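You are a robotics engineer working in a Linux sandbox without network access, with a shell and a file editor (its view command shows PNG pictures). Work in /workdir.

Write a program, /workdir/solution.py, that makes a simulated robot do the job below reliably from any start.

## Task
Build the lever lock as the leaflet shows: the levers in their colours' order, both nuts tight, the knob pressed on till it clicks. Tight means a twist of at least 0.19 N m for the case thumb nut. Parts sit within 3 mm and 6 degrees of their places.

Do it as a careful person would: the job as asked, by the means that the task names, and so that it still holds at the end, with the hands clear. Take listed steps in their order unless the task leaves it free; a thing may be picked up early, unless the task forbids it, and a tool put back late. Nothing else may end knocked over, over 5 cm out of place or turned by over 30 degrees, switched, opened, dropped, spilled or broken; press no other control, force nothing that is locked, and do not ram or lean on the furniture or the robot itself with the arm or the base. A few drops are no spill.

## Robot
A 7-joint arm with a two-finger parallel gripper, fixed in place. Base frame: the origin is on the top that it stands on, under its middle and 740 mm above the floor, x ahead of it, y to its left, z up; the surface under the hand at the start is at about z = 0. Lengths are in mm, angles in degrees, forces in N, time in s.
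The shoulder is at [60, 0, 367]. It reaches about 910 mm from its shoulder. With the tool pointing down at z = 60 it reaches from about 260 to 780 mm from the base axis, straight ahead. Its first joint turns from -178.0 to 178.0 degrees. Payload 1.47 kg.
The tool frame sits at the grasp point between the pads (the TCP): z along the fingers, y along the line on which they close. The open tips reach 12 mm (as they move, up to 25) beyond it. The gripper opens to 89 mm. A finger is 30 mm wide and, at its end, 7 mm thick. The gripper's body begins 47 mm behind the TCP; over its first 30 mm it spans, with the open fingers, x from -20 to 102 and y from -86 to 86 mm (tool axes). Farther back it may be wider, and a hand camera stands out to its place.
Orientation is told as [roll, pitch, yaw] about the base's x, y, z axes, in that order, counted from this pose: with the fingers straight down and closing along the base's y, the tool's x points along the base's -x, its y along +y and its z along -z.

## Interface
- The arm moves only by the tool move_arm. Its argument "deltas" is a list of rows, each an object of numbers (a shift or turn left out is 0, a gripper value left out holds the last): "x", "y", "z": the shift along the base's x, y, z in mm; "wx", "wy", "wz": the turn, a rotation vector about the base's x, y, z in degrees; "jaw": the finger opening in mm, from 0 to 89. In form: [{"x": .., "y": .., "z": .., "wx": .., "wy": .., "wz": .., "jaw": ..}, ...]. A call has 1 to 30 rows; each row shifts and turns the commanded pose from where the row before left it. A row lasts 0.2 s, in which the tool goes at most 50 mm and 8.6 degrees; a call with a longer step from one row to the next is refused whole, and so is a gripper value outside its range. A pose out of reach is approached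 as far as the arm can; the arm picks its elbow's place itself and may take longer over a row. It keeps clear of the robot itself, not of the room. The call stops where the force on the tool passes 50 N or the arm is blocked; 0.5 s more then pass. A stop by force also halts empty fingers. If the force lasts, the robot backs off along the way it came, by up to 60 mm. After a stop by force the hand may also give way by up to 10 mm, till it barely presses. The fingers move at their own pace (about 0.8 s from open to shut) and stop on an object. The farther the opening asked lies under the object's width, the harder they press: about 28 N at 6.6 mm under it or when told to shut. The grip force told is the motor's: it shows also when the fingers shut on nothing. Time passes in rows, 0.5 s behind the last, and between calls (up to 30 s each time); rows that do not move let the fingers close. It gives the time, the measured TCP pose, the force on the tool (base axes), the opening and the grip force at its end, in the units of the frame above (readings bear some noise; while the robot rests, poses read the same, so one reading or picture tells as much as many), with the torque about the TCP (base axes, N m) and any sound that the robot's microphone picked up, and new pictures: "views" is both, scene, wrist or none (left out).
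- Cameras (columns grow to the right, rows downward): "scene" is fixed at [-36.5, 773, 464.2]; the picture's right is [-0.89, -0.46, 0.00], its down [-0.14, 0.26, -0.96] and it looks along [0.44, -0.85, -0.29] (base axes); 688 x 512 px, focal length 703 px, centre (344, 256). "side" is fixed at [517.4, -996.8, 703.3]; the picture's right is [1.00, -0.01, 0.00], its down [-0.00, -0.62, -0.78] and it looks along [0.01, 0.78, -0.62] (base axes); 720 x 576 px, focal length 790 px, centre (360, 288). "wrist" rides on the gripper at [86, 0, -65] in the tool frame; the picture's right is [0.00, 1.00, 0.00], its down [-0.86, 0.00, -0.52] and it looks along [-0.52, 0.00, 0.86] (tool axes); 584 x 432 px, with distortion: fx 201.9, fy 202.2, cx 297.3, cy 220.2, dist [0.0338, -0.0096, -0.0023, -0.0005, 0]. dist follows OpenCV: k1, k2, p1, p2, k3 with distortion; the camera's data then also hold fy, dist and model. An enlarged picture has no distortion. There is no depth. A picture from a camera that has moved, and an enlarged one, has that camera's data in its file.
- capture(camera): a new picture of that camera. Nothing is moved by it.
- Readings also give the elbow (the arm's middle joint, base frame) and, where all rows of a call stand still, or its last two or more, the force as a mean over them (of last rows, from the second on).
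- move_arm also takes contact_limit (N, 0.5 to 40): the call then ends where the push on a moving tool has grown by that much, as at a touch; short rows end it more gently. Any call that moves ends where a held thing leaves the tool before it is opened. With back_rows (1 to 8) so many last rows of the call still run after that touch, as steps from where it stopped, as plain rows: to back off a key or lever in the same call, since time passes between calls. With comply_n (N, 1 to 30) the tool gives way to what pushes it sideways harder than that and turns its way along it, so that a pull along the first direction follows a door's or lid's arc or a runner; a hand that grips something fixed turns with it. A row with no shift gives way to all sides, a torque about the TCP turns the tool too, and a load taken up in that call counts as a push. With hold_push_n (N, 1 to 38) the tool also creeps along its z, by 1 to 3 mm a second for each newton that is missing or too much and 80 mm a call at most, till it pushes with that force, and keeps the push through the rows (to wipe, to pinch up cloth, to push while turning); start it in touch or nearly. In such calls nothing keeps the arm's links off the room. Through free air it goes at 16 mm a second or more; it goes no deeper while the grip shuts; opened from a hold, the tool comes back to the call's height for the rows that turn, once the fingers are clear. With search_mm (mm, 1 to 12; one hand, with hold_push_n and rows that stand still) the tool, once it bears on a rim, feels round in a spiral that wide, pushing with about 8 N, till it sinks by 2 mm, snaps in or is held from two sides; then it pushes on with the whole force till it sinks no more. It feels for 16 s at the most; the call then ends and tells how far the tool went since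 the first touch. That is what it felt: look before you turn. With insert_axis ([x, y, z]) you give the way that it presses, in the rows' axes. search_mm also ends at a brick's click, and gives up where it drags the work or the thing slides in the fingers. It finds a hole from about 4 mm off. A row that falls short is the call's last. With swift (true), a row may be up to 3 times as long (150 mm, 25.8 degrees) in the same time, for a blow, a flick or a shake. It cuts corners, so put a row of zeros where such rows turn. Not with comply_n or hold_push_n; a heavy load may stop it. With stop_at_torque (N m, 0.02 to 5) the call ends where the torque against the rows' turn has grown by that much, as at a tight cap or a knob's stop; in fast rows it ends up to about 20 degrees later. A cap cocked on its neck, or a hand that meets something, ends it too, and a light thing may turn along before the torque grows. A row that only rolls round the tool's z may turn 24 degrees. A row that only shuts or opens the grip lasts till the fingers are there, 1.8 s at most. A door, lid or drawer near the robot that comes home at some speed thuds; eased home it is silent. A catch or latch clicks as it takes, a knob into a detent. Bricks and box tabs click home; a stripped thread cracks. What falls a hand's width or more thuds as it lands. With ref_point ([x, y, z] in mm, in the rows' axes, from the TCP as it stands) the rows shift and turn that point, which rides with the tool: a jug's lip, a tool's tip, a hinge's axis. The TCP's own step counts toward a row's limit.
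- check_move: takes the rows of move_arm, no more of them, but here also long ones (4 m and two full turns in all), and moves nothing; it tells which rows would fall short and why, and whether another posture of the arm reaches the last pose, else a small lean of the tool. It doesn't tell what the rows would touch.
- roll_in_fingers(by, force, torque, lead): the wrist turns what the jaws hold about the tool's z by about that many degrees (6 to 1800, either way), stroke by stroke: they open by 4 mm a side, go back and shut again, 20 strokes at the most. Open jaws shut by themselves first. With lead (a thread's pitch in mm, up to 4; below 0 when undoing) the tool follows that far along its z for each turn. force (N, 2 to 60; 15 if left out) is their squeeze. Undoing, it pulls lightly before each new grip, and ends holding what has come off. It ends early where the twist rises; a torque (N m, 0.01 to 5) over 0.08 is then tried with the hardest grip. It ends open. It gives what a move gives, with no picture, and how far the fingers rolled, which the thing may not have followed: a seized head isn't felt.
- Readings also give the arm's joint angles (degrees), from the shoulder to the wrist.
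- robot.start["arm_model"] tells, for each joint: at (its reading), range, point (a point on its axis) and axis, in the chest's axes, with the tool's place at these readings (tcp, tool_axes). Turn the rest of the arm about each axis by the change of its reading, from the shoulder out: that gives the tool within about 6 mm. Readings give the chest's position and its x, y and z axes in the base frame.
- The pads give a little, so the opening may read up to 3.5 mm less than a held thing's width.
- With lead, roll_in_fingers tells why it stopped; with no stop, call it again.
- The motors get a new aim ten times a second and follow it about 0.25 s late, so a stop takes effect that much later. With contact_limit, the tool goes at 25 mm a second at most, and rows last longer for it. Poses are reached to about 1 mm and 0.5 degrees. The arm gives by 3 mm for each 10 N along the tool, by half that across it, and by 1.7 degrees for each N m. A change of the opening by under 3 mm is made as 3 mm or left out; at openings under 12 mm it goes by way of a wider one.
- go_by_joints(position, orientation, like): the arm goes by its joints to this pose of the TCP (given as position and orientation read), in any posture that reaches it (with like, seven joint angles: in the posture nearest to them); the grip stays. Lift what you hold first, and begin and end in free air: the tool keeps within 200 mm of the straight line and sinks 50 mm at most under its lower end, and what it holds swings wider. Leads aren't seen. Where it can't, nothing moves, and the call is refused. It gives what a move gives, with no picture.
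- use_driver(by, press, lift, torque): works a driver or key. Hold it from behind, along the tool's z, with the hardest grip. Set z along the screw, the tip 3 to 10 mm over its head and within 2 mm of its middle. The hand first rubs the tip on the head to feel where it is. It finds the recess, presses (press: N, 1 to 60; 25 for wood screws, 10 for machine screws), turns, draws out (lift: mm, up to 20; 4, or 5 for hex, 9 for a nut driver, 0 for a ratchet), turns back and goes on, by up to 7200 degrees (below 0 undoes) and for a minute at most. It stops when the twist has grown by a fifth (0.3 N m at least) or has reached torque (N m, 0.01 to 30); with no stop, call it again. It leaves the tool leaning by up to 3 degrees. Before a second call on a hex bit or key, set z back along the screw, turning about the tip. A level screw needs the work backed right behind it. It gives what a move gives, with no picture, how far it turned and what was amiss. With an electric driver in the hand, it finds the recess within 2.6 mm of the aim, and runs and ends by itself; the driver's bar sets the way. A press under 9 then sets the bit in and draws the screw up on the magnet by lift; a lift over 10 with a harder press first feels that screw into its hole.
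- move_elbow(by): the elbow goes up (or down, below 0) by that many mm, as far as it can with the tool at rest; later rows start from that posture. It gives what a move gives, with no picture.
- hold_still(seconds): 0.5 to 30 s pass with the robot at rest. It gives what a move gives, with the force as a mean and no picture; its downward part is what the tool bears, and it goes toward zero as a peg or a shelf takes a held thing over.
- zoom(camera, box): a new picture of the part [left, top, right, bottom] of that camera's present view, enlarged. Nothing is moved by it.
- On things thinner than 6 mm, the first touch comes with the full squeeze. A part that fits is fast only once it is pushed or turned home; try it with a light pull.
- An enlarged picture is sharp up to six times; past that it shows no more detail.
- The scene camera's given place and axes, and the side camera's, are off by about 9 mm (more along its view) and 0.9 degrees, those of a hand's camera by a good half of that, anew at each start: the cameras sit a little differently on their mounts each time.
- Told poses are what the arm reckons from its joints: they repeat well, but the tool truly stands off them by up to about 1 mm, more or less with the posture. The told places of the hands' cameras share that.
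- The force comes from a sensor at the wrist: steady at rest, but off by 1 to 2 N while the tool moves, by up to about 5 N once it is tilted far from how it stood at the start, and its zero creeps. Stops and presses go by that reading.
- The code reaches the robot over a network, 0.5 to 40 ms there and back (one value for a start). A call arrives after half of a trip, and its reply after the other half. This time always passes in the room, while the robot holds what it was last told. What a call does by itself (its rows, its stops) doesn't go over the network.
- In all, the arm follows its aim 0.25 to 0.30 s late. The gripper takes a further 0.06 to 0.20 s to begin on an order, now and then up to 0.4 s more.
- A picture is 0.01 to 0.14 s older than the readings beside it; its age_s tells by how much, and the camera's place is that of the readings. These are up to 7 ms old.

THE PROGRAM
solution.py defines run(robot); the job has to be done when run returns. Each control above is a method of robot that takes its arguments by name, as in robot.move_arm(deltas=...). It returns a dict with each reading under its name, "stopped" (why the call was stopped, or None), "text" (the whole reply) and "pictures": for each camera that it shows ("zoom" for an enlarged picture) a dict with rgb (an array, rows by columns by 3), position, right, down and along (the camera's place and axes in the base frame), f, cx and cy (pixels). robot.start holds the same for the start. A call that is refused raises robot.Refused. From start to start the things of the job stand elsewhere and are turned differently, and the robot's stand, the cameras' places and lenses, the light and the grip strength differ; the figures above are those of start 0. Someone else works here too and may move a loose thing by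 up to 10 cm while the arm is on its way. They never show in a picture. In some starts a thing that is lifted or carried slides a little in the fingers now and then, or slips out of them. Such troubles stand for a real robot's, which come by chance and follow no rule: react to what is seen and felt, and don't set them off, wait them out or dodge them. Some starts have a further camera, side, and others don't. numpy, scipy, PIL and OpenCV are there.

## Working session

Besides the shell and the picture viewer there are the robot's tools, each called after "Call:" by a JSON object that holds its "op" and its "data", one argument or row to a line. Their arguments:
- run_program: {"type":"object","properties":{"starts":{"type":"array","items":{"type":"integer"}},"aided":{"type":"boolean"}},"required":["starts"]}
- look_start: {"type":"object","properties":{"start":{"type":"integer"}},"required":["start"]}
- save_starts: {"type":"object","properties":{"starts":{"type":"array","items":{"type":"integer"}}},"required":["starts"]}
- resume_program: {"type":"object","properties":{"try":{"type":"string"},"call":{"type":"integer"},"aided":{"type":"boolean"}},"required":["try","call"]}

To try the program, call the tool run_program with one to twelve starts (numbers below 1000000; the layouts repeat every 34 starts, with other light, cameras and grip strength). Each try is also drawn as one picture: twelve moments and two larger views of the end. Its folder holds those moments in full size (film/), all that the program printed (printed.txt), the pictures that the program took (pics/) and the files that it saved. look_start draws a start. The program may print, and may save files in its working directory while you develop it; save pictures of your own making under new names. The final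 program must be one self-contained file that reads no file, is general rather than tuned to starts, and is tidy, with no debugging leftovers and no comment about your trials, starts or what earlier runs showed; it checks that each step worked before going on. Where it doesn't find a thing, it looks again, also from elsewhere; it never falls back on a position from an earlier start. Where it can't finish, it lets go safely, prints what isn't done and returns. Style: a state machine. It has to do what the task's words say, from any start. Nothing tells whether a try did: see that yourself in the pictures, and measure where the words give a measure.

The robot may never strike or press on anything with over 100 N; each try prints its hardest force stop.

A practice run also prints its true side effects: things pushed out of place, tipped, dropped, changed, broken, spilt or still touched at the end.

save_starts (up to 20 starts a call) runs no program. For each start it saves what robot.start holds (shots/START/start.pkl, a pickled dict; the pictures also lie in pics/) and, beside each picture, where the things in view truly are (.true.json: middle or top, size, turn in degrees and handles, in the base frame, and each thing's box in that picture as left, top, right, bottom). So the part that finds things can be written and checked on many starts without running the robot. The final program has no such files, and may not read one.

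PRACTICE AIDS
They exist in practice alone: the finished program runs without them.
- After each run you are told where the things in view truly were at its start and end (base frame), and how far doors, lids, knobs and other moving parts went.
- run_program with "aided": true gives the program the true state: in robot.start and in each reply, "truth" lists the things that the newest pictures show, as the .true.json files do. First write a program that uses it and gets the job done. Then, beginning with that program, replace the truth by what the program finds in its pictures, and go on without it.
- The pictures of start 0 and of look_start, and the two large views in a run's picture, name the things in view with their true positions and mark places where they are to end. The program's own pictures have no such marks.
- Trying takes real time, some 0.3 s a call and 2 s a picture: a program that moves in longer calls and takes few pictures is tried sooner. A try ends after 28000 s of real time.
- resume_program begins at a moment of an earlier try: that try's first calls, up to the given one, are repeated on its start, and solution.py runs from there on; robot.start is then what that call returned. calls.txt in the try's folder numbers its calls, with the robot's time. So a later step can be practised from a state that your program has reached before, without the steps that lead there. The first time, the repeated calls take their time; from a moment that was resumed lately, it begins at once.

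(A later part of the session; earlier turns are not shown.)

Call:
{"op": "run_program", "data": {
  "starts": [6,8,10,13,14,19,21,22,27,28],
  "aided": true
}}

```text
start 6: the program ran to its end; ended at 9 s after 9 calls; force stops 0; side effects: none; picture: runs/022_start6/film.png
truly, at the start (base frame, mm): dead bolt middle [250.0, -135.0, 24.0], turned 43.0 degrees; red lock lever middle [305.0, 3.0, 21.0], turned -45.0 degrees; yellow lock lever middle [223.0, -79.0, 21.0], turned -45.0 degrees; green lock lever middle [346.0, 45.0, 21.0], turned -45.0 degrees; blue lock lever middle [182.0, -120.0, 21.0], turned -45.0 degrees; white lock lever middle [264.0, -38.0, 21.0], turned -45.0 degrees; key curtain middle [513.0, -378.0, 23.0], turned -45.0 degrees; latch follower middle [659.0, -512.0, 8.0], turned 85.0 degrees; latch bolt middle [389.0, -57.0, 20.0], turned 45.0 degrees; bolt keep middle [471.0, -537.0, 22.0], turned -24.0 degrees; clear lock cover middle [663.0, -330.0, 27.0], turned -45.0 degrees; knob spindle middle [392.0, -329.0, 41.0], turned -45.0 degrees; bit key middle [438.0, -375.0, 53.0], turned -45.0 degrees; case thumb nut middle [328.0, -365.0, 7.0], turned 73.0 degrees; case thumb nut middle [248.0, -311.0, 7.0], turned 140.0 degrees; door knob middle [608.0, -453.0, 33.0], turned -45.0 degrees
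truly, at the end (base frame, mm): dead bolt middle [250.0, -135.0, 24.0], turned 43.0 degrees; red lock lever middle [305.0, 3.0, 21.0], turned -45.0 degrees; yellow lock lever middle [223.0, -79.0, 21.0], turned -45.0 degrees; green lock lever middle [346.0, 45.0, 21.0], turned -45.0 degrees; blue lock lever middle [182.0, -120.0, 21.0], turned -45.0 degrees; white lock lever middle [264.0, -38.0, 21.0], turned -45.0 degrees; key curtain middle [513.0, -378.0, 23.0], turned -45.0 degrees; latch follower middle [659.0, -512.0, 8.0], turned 85.0 degrees; latch bolt middle [389.0, -57.0, 20.0], turned 45.0 degrees; bolt keep middle [471.0, -537.0, 22.0], turned -24.0 degrees; clear lock cover middle [663.0, -330.0, 27.0], turned -45.0 degrees; knob spindle middle [392.0, -329.0, 41.0], turned -45.0 degrees; bit key middle [438.0, -375.0, 53.0], turned -45.0 degrees; case thumb nut middle [328.0, -365.0, 7.0], turned 73.0 degrees; case thumb nut middle [248.0, -311.0, 7.0], turned 140.0 degrees; door knob middle [608.0, -453.0, 33.0], turned -45.0 degrees
Traceback (most recent call last):
  File "solution.py", line 2222, in run
    try: state=state()
               ~~~~~^^
  File "solution.py", line 1777, in find_case
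    fit = refine(Body(CASE, pose), views, spread=(5, 5, 10, 1, 1, 4), reach=5, slack=0.4)
  File "solution.py", line 767, in refine
    pivot = apply(pose, shape.middle)
  File "solution.py", line 57, in apply
    return np.asarray(points, float) @ pose[:3, :3].T + pose[:3, 3]
                                       ~~~~^^^^^^^^
TypeError: list indices must be integers or slices, not tuple

start 8: the program ran to its end; ended at 9 s after 9 calls; force stops 0; side effects: none; picture: runs/022_start8/film.png
truly, at the start (base frame, mm): dead bolt middle [330.0, -132.0, 31.0], turned 56.0 degrees; red lock lever middle [340.0, 39.0, 21.0], turned -45.0 degrees; yellow lock lever middle [258.0, -43.0, 21.0], turned -45.0 degrees; green lock lever middle [381.0, 80.0, 21.0], turned -45.0 degrees; blue lock lever middle [217.0, -84.0, 21.0], turned -45.0 degrees; white lock lever middle [299.0, -2.0, 21.0], turned -45.0 degrees; key curtain middle [527.0, -513.0, 12.0], turned 7.0 degrees; latch follower middle [583.0, -385.0, 25.0], turned -45.0 degrees; latch bolt middle [613.0, -119.0, 20.0], turned 147.0 degrees; bolt keep middle [421.0, -402.0, 15.0], turned -133.0 degrees; clear lock cover middle [698.0, -295.0, 27.0], turned -45.0 degrees; knob spindle middle [428.0, -293.0, 41.0], turned -45.0 degrees; bit key middle [474.0, -339.0, 53.0], turned -45.0 degrees; case thumb nut middle [322.0, -331.0, 7.0], turned -84.0 degrees; case thumb nut middle [354.0, -257.0, 18.0], turned 119.0 degrees; door knob middle [677.0, -430.0, 33.0], turned -83.0 degrees
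truly, at the end (base frame, mm): dead bolt middle [330.0, -132.0, 31.0], turned 56.0 degrees; red lock lever middle [340.0, 39.0, 21.0], turned -45.0 degrees; yellow lock lever middle [258.0, -43.0, 21.0], turned -45.0 degrees; green lock lever middle [381.0, 80.0, 21.0], turned -45.0 degrees; blue lock lever middle [217.0, -84.0, 21.0], turned -45.0 degrees; white lock lever middle [299.0, -2.0, 21.0], turned -45.0 degrees; key curtain middle [527.0, -513.0, 12.0], turned 7.0 degrees; latch follower middle [583.0, -385.0, 25.0], turned -45.0 degrees; latch bolt middle [613.0, -119.0, 20.0], turned 147.0 degrees; bolt keep middle [421.0, -402.0, 15.0], turned -133.0 degrees; clear lock cover middle [698.0, -295.0, 27.0], turned -45.0 degrees; knob spindle middle [428.0, -293.0, 41.0], turned -45.0 degrees; bit key middle [474.0, -339.0, 53.0], turned -45.0 degrees; case thumb nut middle [322.0, -331.0, 7.0], turned -84.0 degrees; case thumb nut middle [354.0, -257.0, 18.0], turned 119.0 degrees; door knob middle [677.0, -430.0, 33.0], turned -83.0 degrees
Traceback (most recent call last):
  File "solution.py", line 2222, in run
    try: state=state()
               ~~~~~^^
  File "solution.py", line 1777, in find_case
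    fit = refine(Body(CASE, pose), views, spread=(5, 5, 10, 1, 1, 4), reach=5, slack=0.4)
  File "solution.py", line 767, in refine
    pivot = apply(pose, shape.middle)
  File "solution.py", line 57, in apply
    return np.asarray(points, float) @ pose[:3, :3].T + pose[:3, 3]
                                       ~~~~^^^^^^^^
TypeError: list indices must be integers or slices, not tuple

start 10: the program ran to its end; ended at 11 s after 9 calls; force stops 0; side effects: none; picture: runs/022_start10/film.png
truly, at the start (base frame, mm): dead bolt middle [352.0, -164.0, 31.0], turned 45.0 degrees; red lock lever middle [376.0, 3.0, 21.0], turned -45.0 degrees; yellow lock lever middle [293.0, -79.0, 21.0], turned -45.0 degrees; green lock lever middle [417.0, 45.0, 21.0], turned -45.0 degrees; blue lock lever middle [252.0, -120.0, 21.0], turned -45.0 degrees; white lock lever middle [335.0, -38.0, 21.0], turned -45.0 degrees; key curtain middle [595.0, -392.0, 23.0], turned -90.0 degrees; latch follower middle [625.0, -476.0, 25.0], turned -92.0 degrees; latch bolt middle [464.0, -24.0, 20.0], turned -160.0 degrees; bolt keep middle [497.0, -467.0, 16.0], turned 52.0 degrees; clear lock cover middle [733.0, -330.0, 27.0], turned -45.0 degrees; knob spindle middle [463.0, -329.0, 41.0], turned -45.0 degrees; bit key middle [509.0, -375.0, 53.0], turned -45.0 degrees; case thumb nut middle [379.0, -313.0, 12.0], turned -35.0 degrees; case thumb nut middle [372.0, -409.0, 7.0], turned -12.0 degrees; door knob middle [694.0, -431.0, 33.0], turned -51.0 degrees
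truly, at the end (base frame, mm): dead bolt middle [352.0, -164.0, 31.0], turned 45.0 degrees; red lock lever middle [376.0, 3.0, 21.0], turned -45.0 degrees; yellow lock lever middle [293.0, -79.0, 21.0], turned -45.0 degrees; green lock lever middle [417.0, 45.0, 21.0], turned -45.0 degrees; blue lock lever middle [252.0, -120.0, 21.0], turned -45.0 degrees; white lock lever middle [335.0, -38.0, 21.0], turned -45.0 degrees; key curtain middle [595.0, -392.0, 23.0], turned -90.0 degrees; latch follower middle [625.0, -476.0, 25.0], turned -92.0 degrees; latch bolt middle [464.0, -24.0, 20.0], turned -160.0 degrees; bolt keep middle [497.0, -467.0, 16.0], turned 52.0 degrees; clear lock cover middle [733.0, -330.0, 27.0], turned -45.0 degrees; knob spindle middle [463.0, -329.0, 41.0], turned -45.0 degrees; bit key middle [509.0, -375.0, 53.0], turned -45.0 degrees; case thumb nut middle [379.0, -313.0, 12.0], turned -35.0 degrees; case thumb nut middle [372.0, -409.0, 7.0], turned -12.0 degrees; door knob middle [694.0, -431.0, 33.0], turned -51.0 degrees
Traceback (most recent call last):
  File "solution.py", line 2222, in run
    try: state=state()
               ~~~~~^^
  File "solution.py", line 1777, in find_case
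    fit = refine(Body(CASE, pose), views, spread=(5, 5, 10, 1, 1, 4), reach=5, slack=0.4)
  File "solution.py", line 767, in refine
    pivot = apply(pose, shape.middle)
  File "solution.py", line 57, in apply
    return np.asarray(points, float) @ pose[:3, :3].T + pose[:3, 3]
                                       ~~~~^^^^^^^^
TypeError: list indices must be integers or slices, not tuple

start 13: the program ran to its end; ended at 10 s after 9 calls; force stops 0; side effects: none; picture: runs/022_start13/film.png
truly, at the start (base frame, mm): dead bolt middle [281.0, -93.0, 31.0], turned 45.0 degrees; red lock lever middle [305.0, 74.0, 21.0], turned -45.0 degrees; yellow lock lever middle [223.0, -8.0, 21.0], turned -45.0 degrees; green lock lever middle [346.0, 115.0, 21.0], turned -45.0 degrees; blue lock lever middle [182.0, -49.0, 21.0], turned -45.0 degrees; white lock lever middle [264.0, 33.0, 21.0], turned -45.0 degrees; key curtain middle [500.0, -289.0, 23.0], turned 122.0 degrees; latch follower middle [548.0, -350.0, 25.0], turned -45.0 degrees; latch bolt middle [435.0, 49.0, 20.0], turned 138.0 degrees; bolt keep middle [499.0, -448.0, 24.0], turned 130.0 degrees; clear lock cover middle [663.0, -260.0, 27.0], turned -45.0 degrees; knob spindle middle [392.0, -258.0, 41.0], turned -45.0 degrees; bit key middle [438.0, -304.0, 53.0], turned -45.0 degrees; case thumb nut middle [332.0, -203.0, 18.0], turned -68.0 degrees; case thumb nut middle [275.0, -330.0, 7.0], turned 104.0 degrees; door knob middle [699.0, -466.0, 21.0], turned -11.0 degrees
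truly, at the end (base frame, mm): dead bolt middle [281.0, -93.0, 31.0], turned 45.0 degrees; red lock lever middle [305.0, 74.0, 21.0], turned -45.0 degrees; yellow lock lever middle [223.0, -8.0, 21.0], turned -45.0 degrees; green lock lever middle [346.0, 115.0, 21.0], turned -45.0 degrees; blue lock lever middle [182.0, -49.0, 21.0], turned -45.0 degrees; white lock lever middle [264.0, 33.0, 21.0], turned -45.0 degrees; key curtain middle [500.0, -289.0, 23.0], turned 122.0 degrees; latch follower middle [548.0, -350.0, 25.0], turned -45.0 degrees; latch bolt middle [435.0, 49.0, 20.0], turned 138.0 degrees; bolt keep middle [499.0, -448.0, 24.0], turned 130.0 degrees; clear lock cover middle [663.0, -260.0, 27.0], turned -45.0 degrees; knob spindle middle [392.0, -258.0, 41.0], turned -45.0 degrees; bit key middle [438.0, -304.0, 53.0], turned -45.0 degrees; case thumb nut middle [332.0, -203.0, 18.0], turned -68.0 degrees; case thumb nut middle [275.0, -330.0, 7.0], turned 104.0 degrees; door knob middle [699.0, -466.0, 21.0], turned -11.0 degrees
Traceback (most recent call last):
  File "solution.py", line 2222, in run
    try: state=state()
               ~~~~~^^
  File "solution.py", line 1777, in find_case
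    fit = refine(Body(CASE, pose), views, spread=(5, 5, 10, 1, 1, 4), reach=5, slack=0.4)
  File "solution.py", line 767, in refine
    pivot = apply(pose, shape.middle)
  File "solution.py", line 57, in apply
    return np.asarray(points, float) @ pose[:3, :3].T + pose[:3, 3]
                                       ~~~~^^^^^^^^
TypeError: list indices must be integers or slices, not tuple

start 14: the program ran to its end; ended at 10 s after 9 calls; force stops 0; side effects: none; picture: runs/022_start14/film.png
truly, at the start (base frame, mm): dead bolt middle [317.0, -129.0, 31.0], turned 45.0 degrees; red lock lever middle [340.0, 39.0, 21.0], turned -45.0 degrees; yellow lock lever middle [258.0, -43.0, 21.0], turned -45.0 degrees; green lock lever middle [381.0, 80.0, 21.0], turned -45.0 degrees; blue lock lever middle [217.0, -84.0, 21.0], turned -45.0 degrees; white lock lever middle [299.0, -2.0, 21.0], turned -45.0 degrees; key curtain middle [577.0, -521.0, 9.0], turned -44.0 degrees; latch follower middle [583.0, -385.0, 25.0], turned -45.0 degrees; latch bolt middle [390.0, -18.0, 20.0], turned 45.0 degrees; bolt keep middle [505.0, -477.0, 22.0], turned 176.0 degrees; clear lock cover middle [698.0, -295.0, 27.0], turned -45.0 degrees; knob spindle middle [428.0, -293.0, 41.0], turned -45.0 degrees; bit key middle [474.0, -339.0, 53.0], turned -45.0 degrees; case thumb nut middle [270.0, -375.0, 7.0], turned -151.0 degrees; case thumb nut middle [319.0, -190.0, 18.0], turned -105.0 degrees; door knob middle [652.0, -429.0, 33.0], turned -49.0 degrees
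truly, at the end (base frame, mm): dead bolt middle [317.0, -129.0, 31.0], turned 45.0 degrees; red lock lever middle [340.0, 39.0, 21.0], turned -45.0 degrees; yellow lock lever middle [258.0, -43.0, 21.0], turned -45.0 degrees; green lock lever middle [381.0, 80.0, 21.0], turned -45.0 degrees; blue lock lever middle [217.0, -84.0, 21.0], turned -45.0 degrees; white lock lever middle [299.0, -2.0, 21.0], turned -45.0 degrees; key curtain middle [577.0, -521.0, 9.0], turned -44.0 degrees; latch follower middle [583.0, -385.0, 25.0], turned -45.0 degrees; latch bolt middle [390.0, -18.0, 20.0], turned 45.0 degrees; bolt keep middle [505.0, -477.0, 22.0], turned 176.0 degrees; clear lock cover middle [698.0, -295.0, 27.0], turned -45.0 degrees; knob spindle middle [428.0, -293.0, 41.0], turned -45.0 degrees; bit key middle [474.0, -339.0, 53.0], turned -45.0 degrees; case thumb nut middle [270.0, -375.0, 7.0], turned -151.0 degrees; case thumb nut middle [319.0, -190.0, 18.0], turned -105.0 degrees; door knob middle [652.0, -429.0, 33.0], turned -49.0 degrees
Traceback (most recent call last):
  File "solution.py", line 2222, in run
    try: state=state()
               ~~~~~^^
  File "solution.py", line 1777, in find_case
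    fit = refine(Body(CASE, pose), views, spread=(5, 5, 10, 1, 1, 4), reach=5, slack=0.4)
  File "solution.py", line 767, in refine
    pivot = apply(pose, shape.middle)
  File "solution.py", line 57, in apply
    return np.asarray(points, float) @ pose[:3, :3].T + pose[:3, 3]
                                       ~~~~^^^^^^^^
TypeError: list indices must be integers or slices, not tuple

start 19: the program ran to its end; ended at 10 s after 9 calls; force stops 0; side effects: none; picture: runs/022_start19/film.png
truly, at the start (base frame, mm): dead bolt middle [317.0, -199.0, 31.0], turned 45.0 degrees; red lock lever middle [340.0, -32.0, 21.0], turned -45.0 degrees; yellow lock lever middle [258.0, -114.0, 21.0], turned -45.0 degrees; green lock lever middle [381.0, 9.0, 21.0], turned -45.0 degrees; blue lock lever middle [217.0, -155.0, 21.0], turned -45.0 degrees; white lock lever middle [299.0, -73.0, 21.0], turned -45.0 degrees; key curtain middle [548.0, -414.0, 23.0], turned -45.0 degrees; latch follower middle [605.0, -457.0, 25.0], turned 124.0 degrees; latch bolt middle [398.0, -88.0, 20.0], turned 31.0 degrees; bolt keep middle [528.0, -560.0, 15.0], turned -111.0 degrees; clear lock cover middle [698.0, -366.0, 27.0], turned -45.0 degrees; knob spindle middle [428.0, -364.0, 41.0], turned -45.0 degrees; bit key middle [474.0, -410.0, 53.0], turned -45.0 degrees; case thumb nut middle [380.0, -308.0, 18.0], turned 68.0 degrees; case thumb nut middle [337.0, -364.0, 7.0], turned -79.0 degrees; door knob middle [643.0, -488.0, 33.0], turned -45.0 degrees
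truly, at the end (base frame, mm): dead bolt middle [317.0, -199.0, 31.0], turned 45.0 degrees; red lock lever middle [340.0, -32.0, 21.0], turned -45.0 degrees; yellow lock lever middle [258.0, -114.0, 21.0], turned -45.0 degrees; green lock lever middle [381.0, 9.0, 21.0], turned -45.0 degrees; blue lock lever middle [217.0, -155.0, 21.0], turned -45.0 degrees; white lock lever middle [299.0, -73.0, 21.0], turned -45.0 degrees; key curtain middle [548.0, -414.0, 23.0], turned -45.0 degrees; latch follower middle [605.0, -457.0, 25.0], turned 124.0 degrees; latch bolt middle [398.0, -88.0, 20.0], turned 31.0 degrees; bolt keep middle [528.0, -560.0, 15.0], turned -111.0 degrees; clear lock cover middle [698.0, -366.0, 27.0], turned -45.0 degrees; knob spindle middle [428.0, -364.0, 41.0], turned -45.0 degrees; bit key middle [474.0, -410.0, 53.0], turned -45.0 degrees; case thumb nut middle [380.0, -308.0, 18.0], turned 68.0 degrees; case thumb nut middle [337.0, -364.0, 7.0], turned -79.0 degrees; door knob middle [643.0, -488.0, 33.0], turned -45.0 degrees
Traceback (most recent call last):
  File "solution.py", line 2222, in run
    try: state=state()
               ~~~~~^^
  File "solution.py", line 1777, in find_case
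    fit = refine(Body(CASE, pose), views, spread=(5, 5, 10, 1, 1, 4), reach=5, slack=0.4)
  File "solution.py", line 767, in refine
    pivot = apply(pose, shape.middle)
  File "solution.py", line 57, in apply
    return np.asarray(points, float) @ pose[:3, :3].T + pose[:3, 3]
                                       ~~~~^^^^^^^^
TypeError: list indices must be integers or slices, not tuple

start 21: the program ran to its end; ended at 9 s after 9 calls; force stops 0; side effects: none; picture: runs/022_start21/film.png
truly, at the start (base frame, mm): dead bolt middle [387.0, -58.0, 31.0], turned 45.0 degrees; red lock lever middle [411.0, 110.0, 21.0], turned -45.0 degrees; yellow lock lever middle [329.0, 28.0, 21.0], turned -45.0 degrees; green lock lever middle [452.0, 151.0, 21.0], turned -45.0 degrees; blue lock lever middle [288.0, -13.0, 21.0], turned -45.0 degrees; white lock lever middle [370.0, 69.0, 21.0], turned -45.0 degrees; key curtain middle [612.0, -428.0, 12.0], turned -36.0 degrees; latch follower middle [738.0, -429.0, 8.0], turned 77.0 degrees; latch bolt middle [552.0, 51.0, 20.0], turned -28.0 degrees; bolt keep middle [548.0, -361.0, 16.0], turned -137.0 degrees; clear lock cover middle [769.0, -224.0, 27.0], turned -45.0 degrees; knob spindle middle [499.0, -223.0, 41.0], turned -45.0 degrees; bit key middle [544.0, -269.0, 53.0], turned -45.0 degrees; case thumb nut middle [462.0, -286.0, 7.0], turned -24.0 degrees; case thumb nut middle [422.0, -155.0, 18.0], turned 97.0 degrees; door knob middle [692.0, -324.0, 33.0], turned -73.0 degrees
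truly, at the end (base frame, mm): dead bolt middle [387.0, -58.0, 31.0], turned 45.0 degrees; red lock lever middle [411.0, 110.0, 21.0], turned -45.0 degrees; yellow lock lever middle [329.0, 28.0, 21.0], turned -45.0 degrees; green lock lever middle [452.0, 151.0, 21.0], turned -45.0 degrees; blue lock lever middle [288.0, -13.0, 21.0], turned -45.0 degrees; white lock lever middle [370.0, 69.0, 21.0], turned -45.0 degrees; key curtain middle [612.0, -428.0, 12.0], turned -36.0 degrees; latch follower middle [738.0, -429.0, 8.0], turned 77.0 degrees; latch bolt middle [552.0, 51.0, 20.0], turned -28.0 degrees; bolt keep middle [548.0, -361.0, 16.0], turned -137.0 degrees; clear lock cover middle [769.0, -224.0, 27.0], turned -45.0 degrees; knob spindle middle [499.0, -223.0, 41.0], turned -45.0 degrees; bit key middle [544.0, -269.0, 53.0], turned -45.0 degrees; case thumb nut middle [462.0, -286.0, 7.0], turned -24.0 degrees; case thumb nut middle [422.0, -155.0, 18.0], turned 97.0 degrees; door knob middle [692.0, -324.0, 33.0], turned -73.0 degrees
Traceback (most recent call last):
  File "solution.py", line 2222, in run
    try: state=state()
               ~~~~~^^
  File "solution.py", line 1777, in find_case
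    fit = refine(Body(CASE, pose), views, spread=(5, 5, 10, 1, 1, 4), reach=5, slack=0.4)
  File "solution.py", line 767, in refine
    pivot = apply(pose, shape.middle)
  File "solution.py", line 57, in apply
    return np.asarray(points, float) @ pose[:3, :3].T + pose[:3, 3]
                                       ~~~~^^^^^^^^
TypeError: list indices must be integers or slices, not tuple

start 22: the program ran to its end; ended at 10 s after 9 calls; force stops 0; side effects: none; picture: runs/022_start22/film.png
truly, at the start (base frame, mm): dead bolt middle [281.0, -23.0, 31.0], turned 45.0 degrees; red lock lever middle [305.0, 145.0, 21.0], turned -45.0 degrees; yellow lock lever middle [223.0, 63.0, 21.0], turned -45.0 degrees; green lock lever middle [346.0, 186.0, 21.0], turned -45.0 degrees; blue lock lever middle [182.0, 22.0, 21.0], turned -45.0 degrees; white lock lever middle [264.0, 104.0, 21.0], turned -45.0 degrees; key curtain middle [513.0, -237.0, 23.0], turned -45.0 degrees; latch follower middle [548.0, -279.0, 25.0], turned -45.0 degrees; latch bolt middle [389.0, 85.0, 20.0], turned 45.0 degrees; bolt keep middle [483.0, -385.0, 15.0], turned 52.0 degrees; clear lock cover middle [663.0, -189.0, 27.0], turned -45.0 degrees; knob spindle middle [392.0, -187.0, 41.0], turned -45.0 degrees; bit key middle [438.0, -233.0, 53.0], turned -45.0 degrees; case thumb nut middle [227.0, -211.0, 7.0], turned 177.0 degrees; case thumb nut middle [288.0, -80.0, 18.0], turned 70.0 degrees; door knob middle [608.0, -311.0, 33.0], turned -45.0 degrees
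truly, at the end (base frame, mm): dead bolt middle [281.0, -23.0, 31.0], turned 45.0 degrees; red lock lever middle [305.0, 145.0, 21.0], turned -45.0 degrees; yellow lock lever middle [223.0, 63.0, 21.0], turned -45.0 degrees; green lock lever middle [346.0, 186.0, 21.0], turned -45.0 degrees; blue lock lever middle [182.0, 22.0, 21.0], turned -45.0 degrees; white lock lever middle [264.0, 104.0, 21.0], turned -45.0 degrees; key curtain middle [513.0, -237.0, 23.0], turned -45.0 degrees; latch follower middle [548.0, -279.0, 25.0], turned -45.0 degrees; latch bolt middle [389.0, 85.0, 20.0], turned 45.0 degrees; bolt keep middle [483.0, -385.0, 15.0], turned 52.0 degrees; clear lock cover middle [663.0, -189.0, 27.0], turned -45.0 degrees; knob spindle middle [392.0, -187.0, 41.0], turned -45.0 degrees; bit key middle [438.0, -233.0, 53.0], turned -45.0 degrees; case thumb nut middle [227.0, -211.0, 7.0], turned 177.0 degrees; case thumb nut middle [288.0, -80.0, 18.0], turned 70.0 degrees; door knob middle [608.0, -311.0, 33.0], turned -45.0 degrees
Traceback (most recent call last):
  File "solution.py", line 2222, in run
    try: state=state()
               ~~~~~^^
  File "solution.py", line 1777, in find_case
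    fit = refine(Body(CASE, pose), views, spread=(5, 5, 10, 1, 1, 4), reach=5, slack=0.4)
  File "solution.py", line 767, in refine
    pivot = apply(pose, shape.middle)
  File "solution.py", line 57, in apply
    return np.asarray(points, float) @ pose[:3, :3].T + pose[:3, 3]
                                       ~~~~^^^^^^^^
TypeError: list indices must be integers or slices, not tuple

start 27: the program ran to its end; ended at 10 s after 9 calls; force stops 0; side effects: none; picture: runs/022_start27/film.png
truly, at the start (base frame, mm): dead bolt middle [315.0, 233.0, 31.0], turned 90.0 degrees; red lock lever middle [213.0, 368.0, 21.0], turned 0.0 degrees; yellow lock lever middle [213.0, 252.0, 21.0], turned 0.0 degrees; green lock lever middle [213.0, 426.0, 21.0], turned 0.0 degrees; blue lock lever middle [213.0, 194.0, 21.0], turned 0.0 degrees; white lock lever middle [213.0, 310.0, 21.0], turned 0.0 degrees; key curtain middle [741.0, 228.0, 23.0], turned 22.0 degrees; latch follower middle [827.0, 220.0, 8.0], turned 93.0 degrees; latch bolt middle [315.0, 385.0, 20.0], turned 90.0 degrees; bolt keep middle [685.0, 98.0, 16.0], turned -101.0 degrees; clear lock cover middle [702.0, 385.0, 27.0], turned 0.0 degrees; knob spindle middle [510.0, 195.0, 41.0], turned 0.0 degrees; bit key middle [575.0, 195.0, 53.0], turned 0.0 degrees; case thumb nut middle [409.0, 93.0, 7.0], turned -96.0 degrees; case thumb nut middle [545.0, 111.0, 7.0], turned 131.0 degrees; door knob middle [799.0, 286.0, 33.0], turned -161.0 degrees
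truly, at the end (base frame, mm): dead bolt middle [315.0, 233.0, 31.0], turned 90.0 degrees; red lock lever middle [213.0, 368.0, 21.0], turned 0.0 degrees; yellow lock lever middle [213.0, 252.0, 21.0], turned 0.0 degrees; green lock lever middle [213.0, 426.0, 21.0], turned 0.0 degrees; blue lock lever middle [213.0, 194.0, 21.0], turned 0.0 degrees; white lock lever middle [213.0, 310.0, 21.0], turned 0.0 degrees; key curtain middle [741.0, 228.0, 23.0], turned 22.0 degrees; latch follower middle [827.0, 220.0, 8.0], turned 93.0 degrees; latch bolt middle [315.0, 385.0, 20.0], turned 90.0 degrees; bolt keep middle [685.0, 98.0, 16.0], turned -101.0 degrees; clear lock cover middle [702.0, 385.0, 27.0], turned 0.0 degrees; knob spindle middle [510.0, 195.0, 41.0], turned 0.0 degrees; bit key middle [575.0, 195.0, 53.0], turned 0.0 degrees; case thumb nut middle [409.0, 93.0, 7.0], turned -96.0 degrees; case thumb nut middle [545.0, 111.0, 7.0], turned 131.0 degrees; door knob middle [799.0, 286.0, 33.0], turned -161.0 degrees
Traceback (most recent call last):
  File "solution.py", line 2222, in run
    try: state=state()
               ~~~~~^^
  File "solution.py", line 1777, in find_case
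    fit = refine(Body(CASE, pose), views, spread=(5, 5, 10, 1, 1, 4), reach=5, slack=0.4)
  File "solution.py", line 767, in refine
    pivot = apply(pose, shape.middle)
  File "solution.py", line 57, in apply
    return np.asarray(points, float) @ pose[:3, :3].T + pose[:3, 3]
                                       ~~~~^^^^^^^^
TypeError: list indices must be integers or slices, not tuple

start 28: the program ran to its end; ended at 8 s after 8 calls; force stops 0; side effects: none; picture: runs/022_start28/film.png
truly, at the start (base frame, mm): dead bolt middle [317.0, -199.0, 31.0], turned 45.0 degrees; red lock lever middle [340.0, -32.0, 21.0], turned -45.0 degrees; yellow lock lever middle [258.0, -114.0, 21.0], turned -45.0 degrees; green lock lever middle [381.0, 9.0, 21.0], turned -45.0 degrees; blue lock lever middle [217.0, -155.0, 21.0], turned -45.0 degrees; white lock lever middle [299.0, -73.0, 21.0], turned -45.0 degrees; key curtain middle [548.0, -414.0, 23.0], turned -45.0 degrees; latch follower middle [602.0, -555.0, 25.0], turned -93.0 degrees; latch bolt middle [408.0, -81.0, 20.0], turned -110.0 degrees; bolt keep middle [481.0, -537.0, 22.0], turned 96.0 degrees; clear lock cover middle [698.0, -366.0, 27.0], turned -45.0 degrees; knob spindle middle [428.0, -364.0, 41.0], turned -45.0 degrees; bit key middle [474.0, -410.0, 53.0], turned -45.0 degrees; case thumb nut middle [324.0, -323.0, 9.0], turned 154.0 degrees; case thumb nut middle [357.0, -386.0, 7.0], turned -66.0 degrees; door knob middle [696.0, -499.0, 33.0], turned 129.0 degrees
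truly, at the end (base frame, mm): dead bolt middle [317.0, -199.0, 31.0], turned 45.0 degrees; red lock lever middle [340.0, -32.0, 21.0], turned -45.0 degrees; yellow lock lever middle [258.0, -114.0, 21.0], turned -45.0 degrees; green lock lever middle [381.0, 9.0, 21.0], turned -45.0 degrees; blue lock lever middle [217.0, -155.0, 21.0], turned -45.0 degrees; white lock lever middle [299.0, -73.0, 21.0], turned -45.0 degrees; key curtain middle [548.0, -414.0, 23.0], turned -45.0 degrees; latch follower middle [602.0, -555.0, 25.0], turned -93.0 degrees; latch bolt middle [408.0, -81.0, 20.0], turned -110.0 degrees; bolt keep middle [481.0, -537.0, 22.0], turned 96.0 degrees; clear lock cover middle [698.0, -366.0, 27.0], turned -45.0 degrees; knob spindle middle [428.0, -364.0, 41.0], turned -45.0 degrees; bit key middle [474.0, -410.0, 53.0], turned -45.0 degrees; case thumb nut middle [324.0, -323.0, 9.0], turned 154.0 degrees; case thumb nut middle [357.0, -386.0, 7.0], turned -66.0 degrees; door knob middle [696.0, -499.0, 33.0], turned 129.0 degrees
Traceback (most recent call last):
  File "solution.py", line 2222, in run
    try: state=state()
               ~~~~~^^
  File "solution.py", line 1777, in find_case
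    fit = refine(Body(CASE, pose), views, spread=(5, 5, 10, 1, 1, 4), reach=5, slack=0.4)
  File "solution.py", line 767, in refine
    pivot = apply(pose, shape.middle)
  File "solution.py", line 57, in apply
    return np.asarray(points, float) @ pose[:3, :3].T + pose[:3, 3]
                                       ~~~~^^^^^^^^
TypeError: list indices must be integers or slices, not tuple
```

```bash
cd /workdir && cat src/g_find.py src/d_vision.py
```

```text
# ----------------------------------------------------------------------------------------- finding things

BINS = 8                    # edge directions told apart in the coarse search
SURE, LIKELY = 0.5, 0.4     # the scores from which a part counts as seen: from afar, and from close by
FAINT = 0.25                # the score under which a fit means nothing
SHAKES = np.kron(np.diag([4, 4, 5, 14, 14, 20]), [[1], [-1]])      # steps that may lead out of a poor fit
ANY_WAY_UP = tuple(unit([up for up in lattice(*[(-1, 0, 1)] * 3) if up.any()]))


class Relief:
    """The evidence for level edges at any height over a patch of the table, fused from several viewpoints."""
    CELL, LAYER, BORDER = 1.5, 3.0, 70

    def __init__(self, stations, low, high, frame):
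        self.frame, self.low = frame, np.array(low, float) - self.BORDER * self.CELL
        self.size = ((np.array(high) - low) / self.CELL).astype(int) + 2 * self.BORDER
        self.grounds = [self.ground(views) for views in stations]
        self.layers = {}

    def ground(self, views):
        """A station's edges as they fall on the table, by direction, and where it saw the table."""
        spots = self.low + (lattice(*map(np.arange, 2 * self.size)) - 0.5) * self.CELL / 2
        spots = apply(self.frame, lift(spots)).reshape(*2 * self.size, 3)
        maps, seen = np.zeros((BINS, *self.size), np.float32), np.zeros(self.size, np.float32)
        for view in views:
            pixels = view.project(spots)
            free = cv2.erode(sample(view.unscreened, pixels), np.ones((3, 3)))
            y, x, width, height = (np.array(cv2.boundingRect(free)) + 1) // 2
            if min(width, height) < 8:
                continue
            fine = np.s_[2 * x:2 * (x + height - 1), 2 * y:2 * (y + width - 1)]
            coarse = np.s_[x:x + height - 1, y:y + width - 1]
            gy, gx = slopes_of(sample(cv2.GaussianBlur(view.rgb, (0, 0), 0.6), pixels[fine]), 0.5)
            new = free[fine] * (1 - sample(view.claimed, pixels[fine]))
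            xx, xy, yy = (np.einsum("ijk,ijk->ij", a, b) * new for a, b in ((gx, gx), (gx, gy), (gy, gy)))
            for number, angle in enumerate(np.arange(BINS) * np.pi / BINS):
                c, s = float(np.cos(angle)), float(np.sin(angle))
                across = np.abs(c * c * xx + 2 * c * s * xy + s * s * yy)
                strength = np.maximum(np.sqrt(across) - 1.2 * np.sqrt(np.abs(xx + yy - across)) - 1, 0)
                strength = cv2.dilate(strength / (strength + 10), np.ones((3, 3)))
                strength = cv2.GaussianBlur(strength, (0, 0), 1.2)[::2, ::2]
                maps[number][coarse] = np.maximum(maps[number][coarse], strength)
            seen[coarse] = np.maximum(seen[coarse], free[fine][::2, ::2])
        maps = [m - 0.7 * cv2.blur(m, (9, 9)) for m in maps]
        return undo(self.frame, views[0].eye), np.dstack(maps + [seen])

    def layer(self, number):
        if number not in self.layers:
            total = 0
            for eye, ground in self.grounds:
                scale = eye[2] / (eye[2] - number * self.LAYER)
                x, y = (eye[:2] - self.low) / self.CELL * (1 - scale)
                total = total + cv2.warpAffine(ground, np.array([[scale, 0, y], [0, scale, x]]), tuple(self.size[::-1]),
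                                               flags=cv2.INTER_LINEAR | cv2.WARP_INVERSE_MAP)
            mean = total[..., :BINS] / np.maximum(total[..., BINS:], min(1.5, len(self.grounds)))
            self.layers[number] = np.ascontiguousarray(np.int16(300 * mean).transpose(2, 0, 1))
        return self.layers[number]

    def matches(self, shape, up, levels):
        """How well a shape's outline from above matches at each spot as it rests one way up; and in which pose."""
        width, height = self.size - 2 * self.BORDER
        best, poses = np.zeros((width, height), np.int32), []
        pose = aligning(up + 1e-4 * EY, EZ) @ shift(*-shape.middle)
        pose = shift(z=-apply(pose, shape.hull)[:, 2].min()) @ pose
        points, along, weight = shape.contour(undo(pose, 2000 * EZ))
        weight = evened(weight, along @ pose[:3, :3].T)
        chosen = np.searchsorted(np.cumsum(weight), (np.arange(64) + 0.5) / 64 * weight.sum())
        points, along = apply(pose, points[chosen]), along[chosen] @ pose[:3, :3].T
        for yaw in span(0, 360, min(30, np.degrees(3.5 / norm(points[:, :2]).max())))[:-1]:
            cells = np.int32(np.round(apply(turn(z=yaw), points)[:, :2] / self.CELL)) + self.BORDER
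            bins = np.int32(np.round((heading(along.T) + yaw + 90) / 180 * BINS)) % BINS
            for level in levels:
                layers = np.int32(np.round((points[:, 2] + level) / self.LAYER))
                score = np.zeros((width, height), np.int16)
                for (x, y), number, direction in zip(np.clip(cells, 0, 2 * self.BORDER), layers, bins):
                    score += self.layer(number)[direction, x:x + width, y:y + height]
                np.maximum(best, (np.int32(score) << 14) + len(poses), out=best)
                poses.append(shift(z=level) @ turn(z=yaw) @ pose)
        return best, poses

    def search(self, shape, ups, levels, count, rivals=3):
        """For each of the spots where a shape matches best, its best poses with different ways up."""
        maps, poses = zip(*(self.matches(shape, up, levels) for up in ups))
        maps, radius = np.array(maps), int(max(0.4 * shape.radius, 9) / self.CELL)
        for _ in range(count):
            peak = np.unravel_index(maps.argmax(), maps.shape)[1:]
            corner = np.maximum(np.array(peak) - radius, 0)
            near = maps[:, corner[0]:peak[0] + radius + 1, corner[1]:peak[1] + radius + 1]
            found = []
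            for way in np.argsort(-near.max((1, 2)))[:rivals]:
                cell = corner + np.unravel_index(near[way].argmax(), near[way].shape)
                place = self.low + (cell + self.BORDER) * self.CELL
                found.append(self.frame @ shift(*place) @ poses[way][near[way].max() % (1 << 14)])
            near[:] = 0
            yield found


def showing(stations, body):
    """Of each station, the fewest views that show all that it saw of a body."""
    views = []
    for station in stations:
        shown = np.array([view.shows(view.project(body.hull)) for view in station])
        for _ in range(2):
            best = shown.sum(1).argmax()
            if shown[best].mean() > 0.1:
                views.append(station[best])
                shown &= ~shown[best]
    return views


def at_rest(body):
    """The pose in which a body comes to lie if it is let go on a level top."""
    up = body.pose[:3, :3] @ body.shape.settled(body.pose[2, :3])
    pose = nudged(body.pose, np.r_[0, 0, 0, rotation_vector(aligning(up, EZ))], body.middle)
    return shift(z=body.hull[:, 2].min() - apply(pose, body.shape.hull)[:, 2].min()) @ pose


def best_fit(kind, guesses, views, others, kit, slack):
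    """The best fit of a part near any of the guesses or their look-alikes; it favours one that lies flat."""
    terrain = Terrain(kit, others, apply(guesses[0], kind.shape.middle), kind.shape.radius + 45, 1.5)

    def fitted(pose, reach, spread=(3, 3, 3, 10, 10, 10)):
        fit = refine(Body(kind.shape, pose), views, others, spread, reach=reach, slack=slack, most=450)
        skin = apply(fit.pose, kind.shape.skin)
        sunk = (ground(kit, skin[:, 0], skin[:, 1], 2) - skin[:, 2]).max()
        afloat = -terrain.lifts([np.eye(4)], skin)[0, 3]
        wedged = 60 * max(map(Body(kind.shape, fit.pose).overlap, others))
        return fit._replace(score=fit.score * np.exp(-max(sunk - 1, afloat - 1, wedged - 1, 0) / (50 * slack)))

    def best(fits):
        most = max(fit.seen for fit in fits) + 1e-6
        return max(fits, key=lambda fit: fit.score * min(1.0, fit.seen / (0.6 * most)))

    fit = best([fitted(guess, 3.0) for guess in guesses])
    for step in SHAKES:
        if 0.2 < fit.score < SURE:
            fit = best([fit, fitted(nudged(fit.pose, step, apply(fit.pose, kind.shape.middle)), 5.0)])
    fit = best([fit] + [fitted(fit.pose @ like, 2.0) for like in kind.likes])
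    up = min(kind.rests, key=lambda up: angle_between(up, fit.pose[2, :3]))
    if np.abs(up).max() < 1 or angle_between(up, fit.pose[2, :3]) > 8:
        return fit
    upright = rotation_vector(aligning(fit.pose[:3, :3] @ up, EZ))
    flat = nudged(fit.pose, np.r_[0, 0, 0, upright], apply(fit.pose, kind.shape.middle))
    foot = apply(flat, kind.shape.hull)[:, 2].min() - kit[2, 3]
    level = min((0, MAT_TOP, *(home[2, 3] for home in kind.homes)), key=lambda level: abs(level - foot))
    if abs(level - foot) > 4:
        return fit
    flat = fitted(shift(z=level - foot) @ flat, 2.5, (3, 3, 0.3, 0.15, 0.15, 10))
    return flat if flat.score > fit.score - 0.04 else fit


def sight_parts(parts, stations, fixed, kit, area, rigour):
    """The fits of these parts' kinds that the views offer, the best first.

    With rigour 0 the parts are taken to lie on the table or the mat, with 1 also on other things, with 2 in any way.
    """
    sightings, sure = [], []
    views = [view for station in stations for view in station]

    def note(kind, fit):
        sightings.append((kind, fit))
        body = Body(kind.shape, fit.pose)
        if fit.score > SURE + 0.05 and not any(body.clashes(other) for other in fixed + sure):
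            sure.append(body)
            for view in views:
                view.claim([body])

    def missing(kind):
        return wanted[kind] - sum(body.shape is kind.shape for body in sure)

    for view in views:
        view.claim([Body(BARE_MAT, kit), *fixed])
    wanted = Counter(part.kind for part in parts)
    for kind in wanted:
        known = [part.pose for part in parts if part.kind is kind and part.pose is not None]
        for pose in [kit @ home for home in kind.homes] + known:
            body = Body(kind.shape, pose)
            fit = refine(body, showing(stations, body), fixed, (1, 1, 0.3, 0.2, 0.2, 3), reach=2, slack=0.3, most=450)
            note(kind, fit._replace(score=1.2 * fit.score))
    relief = Relief(stations, *area, kit)
    for kind in filter(missing, wanted):
        levels = (0, MAT_TOP, *{home[2, 3] for home in kind.homes}) + (rigour > 0) * (22, FLOOR, 42, 52, WALL_TOP + 4)
        spots = relief.search(kind.shape, kind.rests + (rigour > 1) * ANY_WAY_UP, levels, 50, 3 + rigour)
        free = ([pose for pose in poses if max(map(Body(kind.shape, pose).overlap, fixed + sure)) < 0.03 + 0.1 * rigour]
                for poses in spots)
        for number, poses in enumerate(islice(filter(None, free), 10 + 5 * rigour)):
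            if missing(kind) > 0 or number < 2:
                note(kind, best_fit(kind, poses, showing(stations, Body(kind.shape, poses[0])), fixed + sure, kit, 0.3))
    return sorted((pair for pair in sightings if pair[1].score > FAINT), key=lambda pair: -pair[1].score)


def paint_of(pose, views):
    """The shares of red, green and blue in the colour at a lever's round end."""
    spots = apply(pose, lattice(span(8, 19, 1), span(-6, 6, 1), (3,)))
    colours = [sample(view.rgb, view.project(spots)[None])[0] for view in views
               if view.shows(view.project(spots)).all() and not view.screens.hide(spots, view.eye).any()]
    colour = np.median(np.vstack(colours + [np.ones(3)]), axis=0) + 1
    return colour / colour.sum()


def colour_of(pose, views):
    paint = paint_of(pose, views)
    return min(PAINTS, key=lambda name: norm(paint - PAINTS[name]))


def sort_levers(levers, stations):
    """Deals the poses found for levers out among the levers by their colours."""
    poses = [lever.pose for lever in levers if lever.pose is not None]
    seen = np.reshape([paint_of(pose, showing(stations, Body(LEVER.shape, pose))) for pose in poses], (-1, 1, 3))
    wanted = np.reshape([PAINTS[lever.name.split()[0]] for lever in levers], (-1, 3))
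    for lever in levers:
        lever.pose = None
    for found, number in zip(*linear_sum_assignment(np.square(seen - wanted).sum(2))):
        levers[number].pose = poses[found]


def fit_in_hand(guess, view, others, tool):
    """Fits a held part: where it is expected, or else where it may have slid to between the pads."""
    fit = refine(guess, [view], others, (0.4, 0.5, 0.3, 1, 1, 2), tool, reach=1.4)
    slid = [refine(Body(guess.shape, pose), [view], others, (2, 0.5, 2, 1, 6, 3), tool, reach=3)
            for pose in (guess.pose, shift(z=-4) @ guess.pose)]
    if fit.score < LIKELY:
        swung = (tool @ turn(*by) @ inverse(tool) @ guess.pose for by in lattice((0,), range(-45, 46, 15), (-20, 0, 20)))
        slid += [refine(Body(guess.shape, pose), [view], others, (4, 2, 4, 3, 10, 10), tool, reach=5) for pose in swung]
    slid = max(slid, key=lambda other: other.score * min(1.0, other.seen / (0.6 * fit.seen + 1)))
    return slid if slid.score > fit.score + 0.06 else fit


def fit_in_seat(seated, views, others):
    """Fits a part that has been let go at its seat: there, or else held up above it."""
    fit = refine(seated, views, others, (0.6, 0.6, 0.3, 0.5, 0.5, 3), reach=1.5)
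    high = [refine(Body(seated.shape, shift(z=height) @ seated.pose), views, others, (1, 1, 2, 5, 5, 4), reach=3)
            for height in (0, 3, 6, 10)]
    high = max([fit] + [f for f in high if f.pose[2, 3] > seated.pose[2, 3] - 0.8], key=lambda fit: fit.score)
    return high if high.score > fit.score + 0.06 else fit


def calibrated(eyes, cases):
    """The camera's true mount and the kit's pose, from the case's poses as seen from the told camera poses."""
    corners = lattice((-75, 100), (-58, 58), (45,))
    seen = [undo(eye, apply(case, corners)) for eye, case in zip(eyes, cases)]
    first = shift(*cases[0][:2, 3]) @ turn(z=heading(cases[0][:3, 0]))

    def poses(x):
        return shift(*x[:3]) @ turn(*x[3:6]), first @ shift(*x[6:9]) @ turn(*x[9:])

    def misses(x):
        mount, kit = poses(x)
        rows = [(apply(eye @ mount, points) - apply(kit, corners)).ravel() / 0.5 for eye, points in zip(eyes, seen)]
        return np.r_[np.concatenate(rows), x / (8, 8, 8, 1, 1, 1, 99, 99, 0.3, 0.03, 0.03, 99)]

    result = least_squares(misses, np.zeros(12), loss="soft_l1")
    return *poses(result.x), 0.5 * np.median(np.abs(result.fun))


# ------------------------------------------------------------------------------------------------ vision

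Fit = namedtuple("Fit", "pose score seen")     # score: how much of the model's edges the pictures bear out


def camera_pose(picture):
    axes = np.c_[picture["right"], picture["down"], picture["along"]]
    return rigid(Rotation.from_matrix(axes).as_matrix(), picture["position"])


def sample(image, pixels, fill=0):
    pixels = np.float32(pixels)
    return cv2.remap(image, pixels[..., 0], pixels[..., 1], cv2.INTER_LINEAR, borderValue=(fill,) * 4)


def slopes_of(image, blur):
    image = cv2.GaussianBlur(np.float32(image), (0, 0), blur)
    return cv2.Sobel(image, -1, 1, 0, scale=1 / 8), cv2.Sobel(image, -1, 0, 1, scale=1 / 8)


def evened(weight, directions):
    """Weights under which the many points of a long straight edge count for less."""
    angle = np.arctan2(directions[:, 1], directions[:, 0])
    return weight / (np.cos(angle[:, None] - np.arange(12) * np.pi / 12) ** 16
                     @ np.bincount(np.int32(np.round(angle * 12 / np.pi)) % 12, weight, 12) + 0.1 * weight.sum()) ** 0.7


class View:
    """A picture without distortion, its camera's pose, and the boxes that stood in the way."""

    def __init__(self, picture, pose, screens=None):
        self.rgb, self.pose, self.screens = picture["rgb"], pose, screens
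        self.f, self.centre = picture["f"], np.array([picture["cx"], picture["cy"]]) - 0.5
        self.size = np.array(self.rgb.shape[1::-1])
        self.claimed = np.zeros(self.rgb.shape[:2], np.uint8)      # where known bodies account for the edges

    @property
    def eye(self):
        return self.pose[:3, 3]

    def project(self, points):
        p = undo(self.pose, points)
        return p[..., :2] / np.maximum(p[..., 2:], 1.0) * self.f + self.centre

    def shows(self, pixels, margin=2):
        return ((pixels > margin) & (pixels < self.size - 1 - margin)).all(-1)

    def scale(self, point):
        """Pixels per mm at a point."""
        return self.f / max(undo(self.pose, point)[2], 1.0)

    @cached_property
    def slopes(self):
        return slopes_of(self.rgb, 0.8)

    @cached_property
    def unscreened(self):
        """A mask of the pixels that the fingers leave free."""
        mask = np.ones(self.rgb.shape[:2], np.uint8)
        for corners in self.screens.corners():
            cv2.fillConvexPoly(mask, cv2.convexHull(np.int32(np.clip(self.project(corners), -9999, 9999))), 0)
        return cv2.erode(mask, np.ones((5, 5)), borderValue=0)

    def contour(self, body, others=(), most=None):
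        """The visible edge points of a body, with their weights, their pixels and the edges' normals there."""
        points, along, weight = body.shape.contour(undo(body.pose, self.eye), most)
        points = apply(body.pose, points)
        pixels = self.project(points)
        keep = self.shows(pixels)
        for other in (*others, self.screens):
            if other is not None and keep.any():
                keep[keep] = ~other.hide(points[keep], self.eye)
        points, pixels = points[keep], pixels[keep]
        along = self.project(points + 0.1 * along[keep] @ body.pose[:3, :3].T) - pixels
        return points, weight[keep], pixels, unit(along) @ [[0, 1], [-1, 0]]

    def claim(self, bodies):
        """Marks the edges of these bodies, so that they do not pass for those of another."""
        for body in bodies:
            points, _, pixels, _ = self.contour(body)
            if len(points):
                marks = np.zeros_like(self.claimed)
                marks[tuple(np.int32(pixels + 0.5).T[::-1])] = 1
                size = 2 * round(max(1.0 * self.scale(points.mean(0)), 2)) + 1
                self.claimed |= cv2.dilate(marks, cv2.getStructuringElement(cv2.MORPH_ELLIPSE, (size, size)))

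    def edges_across(self, pixels, normals, reach, count=4):
        """The offsets and strengths (0 to 1) of the best edges on a line across each point."""
        offsets = np.arange(-reach - 1, reach + 2)
        line = pixels[:, None] + offsets[:, None] * normals[:, None]
        gx, gy = (sample(slope, line) for slope in self.slopes)
        nx, ny = normals[:, 0, None, None], normals[:, 1, None, None]
        across, along = norm(gx * nx + gy * ny), norm(gy * nx - gx * ny)
        left, mid, right = across[:, :-2], across[:, 1:-1], across[:, 2:]
        strongest = cv2.dilate(across, np.ones((1, 7)))[:, 1:-1]
        peak = (mid > left) & (mid >= right) & (mid > 0.5 * strongest)
        strength = np.maximum(mid - 1.5 * along[:, 1:-1] - 0.8, 0) * peak
        offset = offsets[1:-1] + 0.5 * (right - left) / np.maximum(2 * mid - left - right, 1e-6) * peak
        best = np.argsort(-strength, 1)[:, :count]
        strength = np.take_along_axis(strength, best, 1)
        return np.take_along_axis(offset, best, 1), strength / (strength + 5)

    def motion(self, points, normals):
        """How far each edge point moves across its edge, in pixels, as it shifts by 1 mm along x, y and z."""
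        p = undo(self.pose, points)
        local = np.c_[normals, -np.sum(normals * p[:, :2], 1) / p[:, 2]] * (self.f / p[:, 2:])
        return local @ self.pose[:3, :3].T


def refine(body, views, others=(), spread=(3, 3, 3, 5, 5, 5), frame=np.eye(4), reach=3.0, slack=0.15, most=900):
    """Fits a body's pose to the edges in the views.

    spread is how far the pose may be off, along and about the axes of frame; reach is how far from the
    model an edge is sought, and slack how far the views may disagree, both in mm.
    """
    shape, pose = body
    axes = np.kron(np.eye(2), frame[:3, :3])
    prior = axes @ np.diag(1 / np.square(spread)) @ axes.T
    score = seen = 0.0
    rounds = np.geomspace(reach, min(reach, 4 * slack), 4 if reach > 1.5 else 2)
    for wide, narrow in zip(rounds, np.r_[rounds[1:], 2 * slack]):
        pivot = apply(pose, shape.middle)
        rows = []
        for view in views:
            points, weight, pixels, normals = view.contour(Body(shape, pose), others, most)
            if len(points) < 8:
                continue
            motion = view.motion(points, normals)
            scale = norm(motion)[:, None]
            offset, strength = view.edges_across(pixels, normals, int(np.clip(wide * np.median(scale), 3, 45)))
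            slope = np.c_[motion, np.radians(np.cross(points - pivot, motion))] / scale
            even = evened(weight, normals)
            rows.append(np.c_[slope, offset / scale, strength, weight, np.maximum(slack, 0.7 / scale),
                              even * weight.sum() / even.sum(), view.claimed[tuple(np.int32(pixels + 0.5).T[::-1])]])
        if not rows:
            return Fit(pose, 0.0, 0.0)
        slope, offset, strength, weight, blur, even, claimed = np.split(np.vstack(rows), (6, 10, 14, 15, 16, 17), 1)
        weight = weight[:, 0]
        back = step_between(pose, body.pose, shape.middle)
        step = np.zeros(6)
        for width in np.geomspace(wide / 2, narrow / 2, 6):
            width = np.maximum(width, blur)
            belief = strength * np.exp(-0.5 * np.square((offset - (slope @ step)[:, None]) / width))
            share = belief / (belief.sum(1, keepdims=True) + 0.15)
            worth = weight * min(0.3, 40 * len(rows) / weight.sum()) / np.square(width[:, 0])
            step = np.linalg.solve(slope.T @ (slope * (worth * share.sum(1))[:, None]) + prior,
                                   slope.T @ (worth * (share * offset).sum(1)) + prior @ back)
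        pose = nudged(pose, step, pivot)
        match = strength * np.exp(-0.5 * np.square((offset - (slope @ step)[:, None]) / (1.5 * blur)))
        match = np.where(claimed, np.minimum(match, 0.3), match)
        score, seen = match.max(1) @ even[:, 0] / weight.sum(), weight.sum()
    return Fit(pose, score, seen)
```

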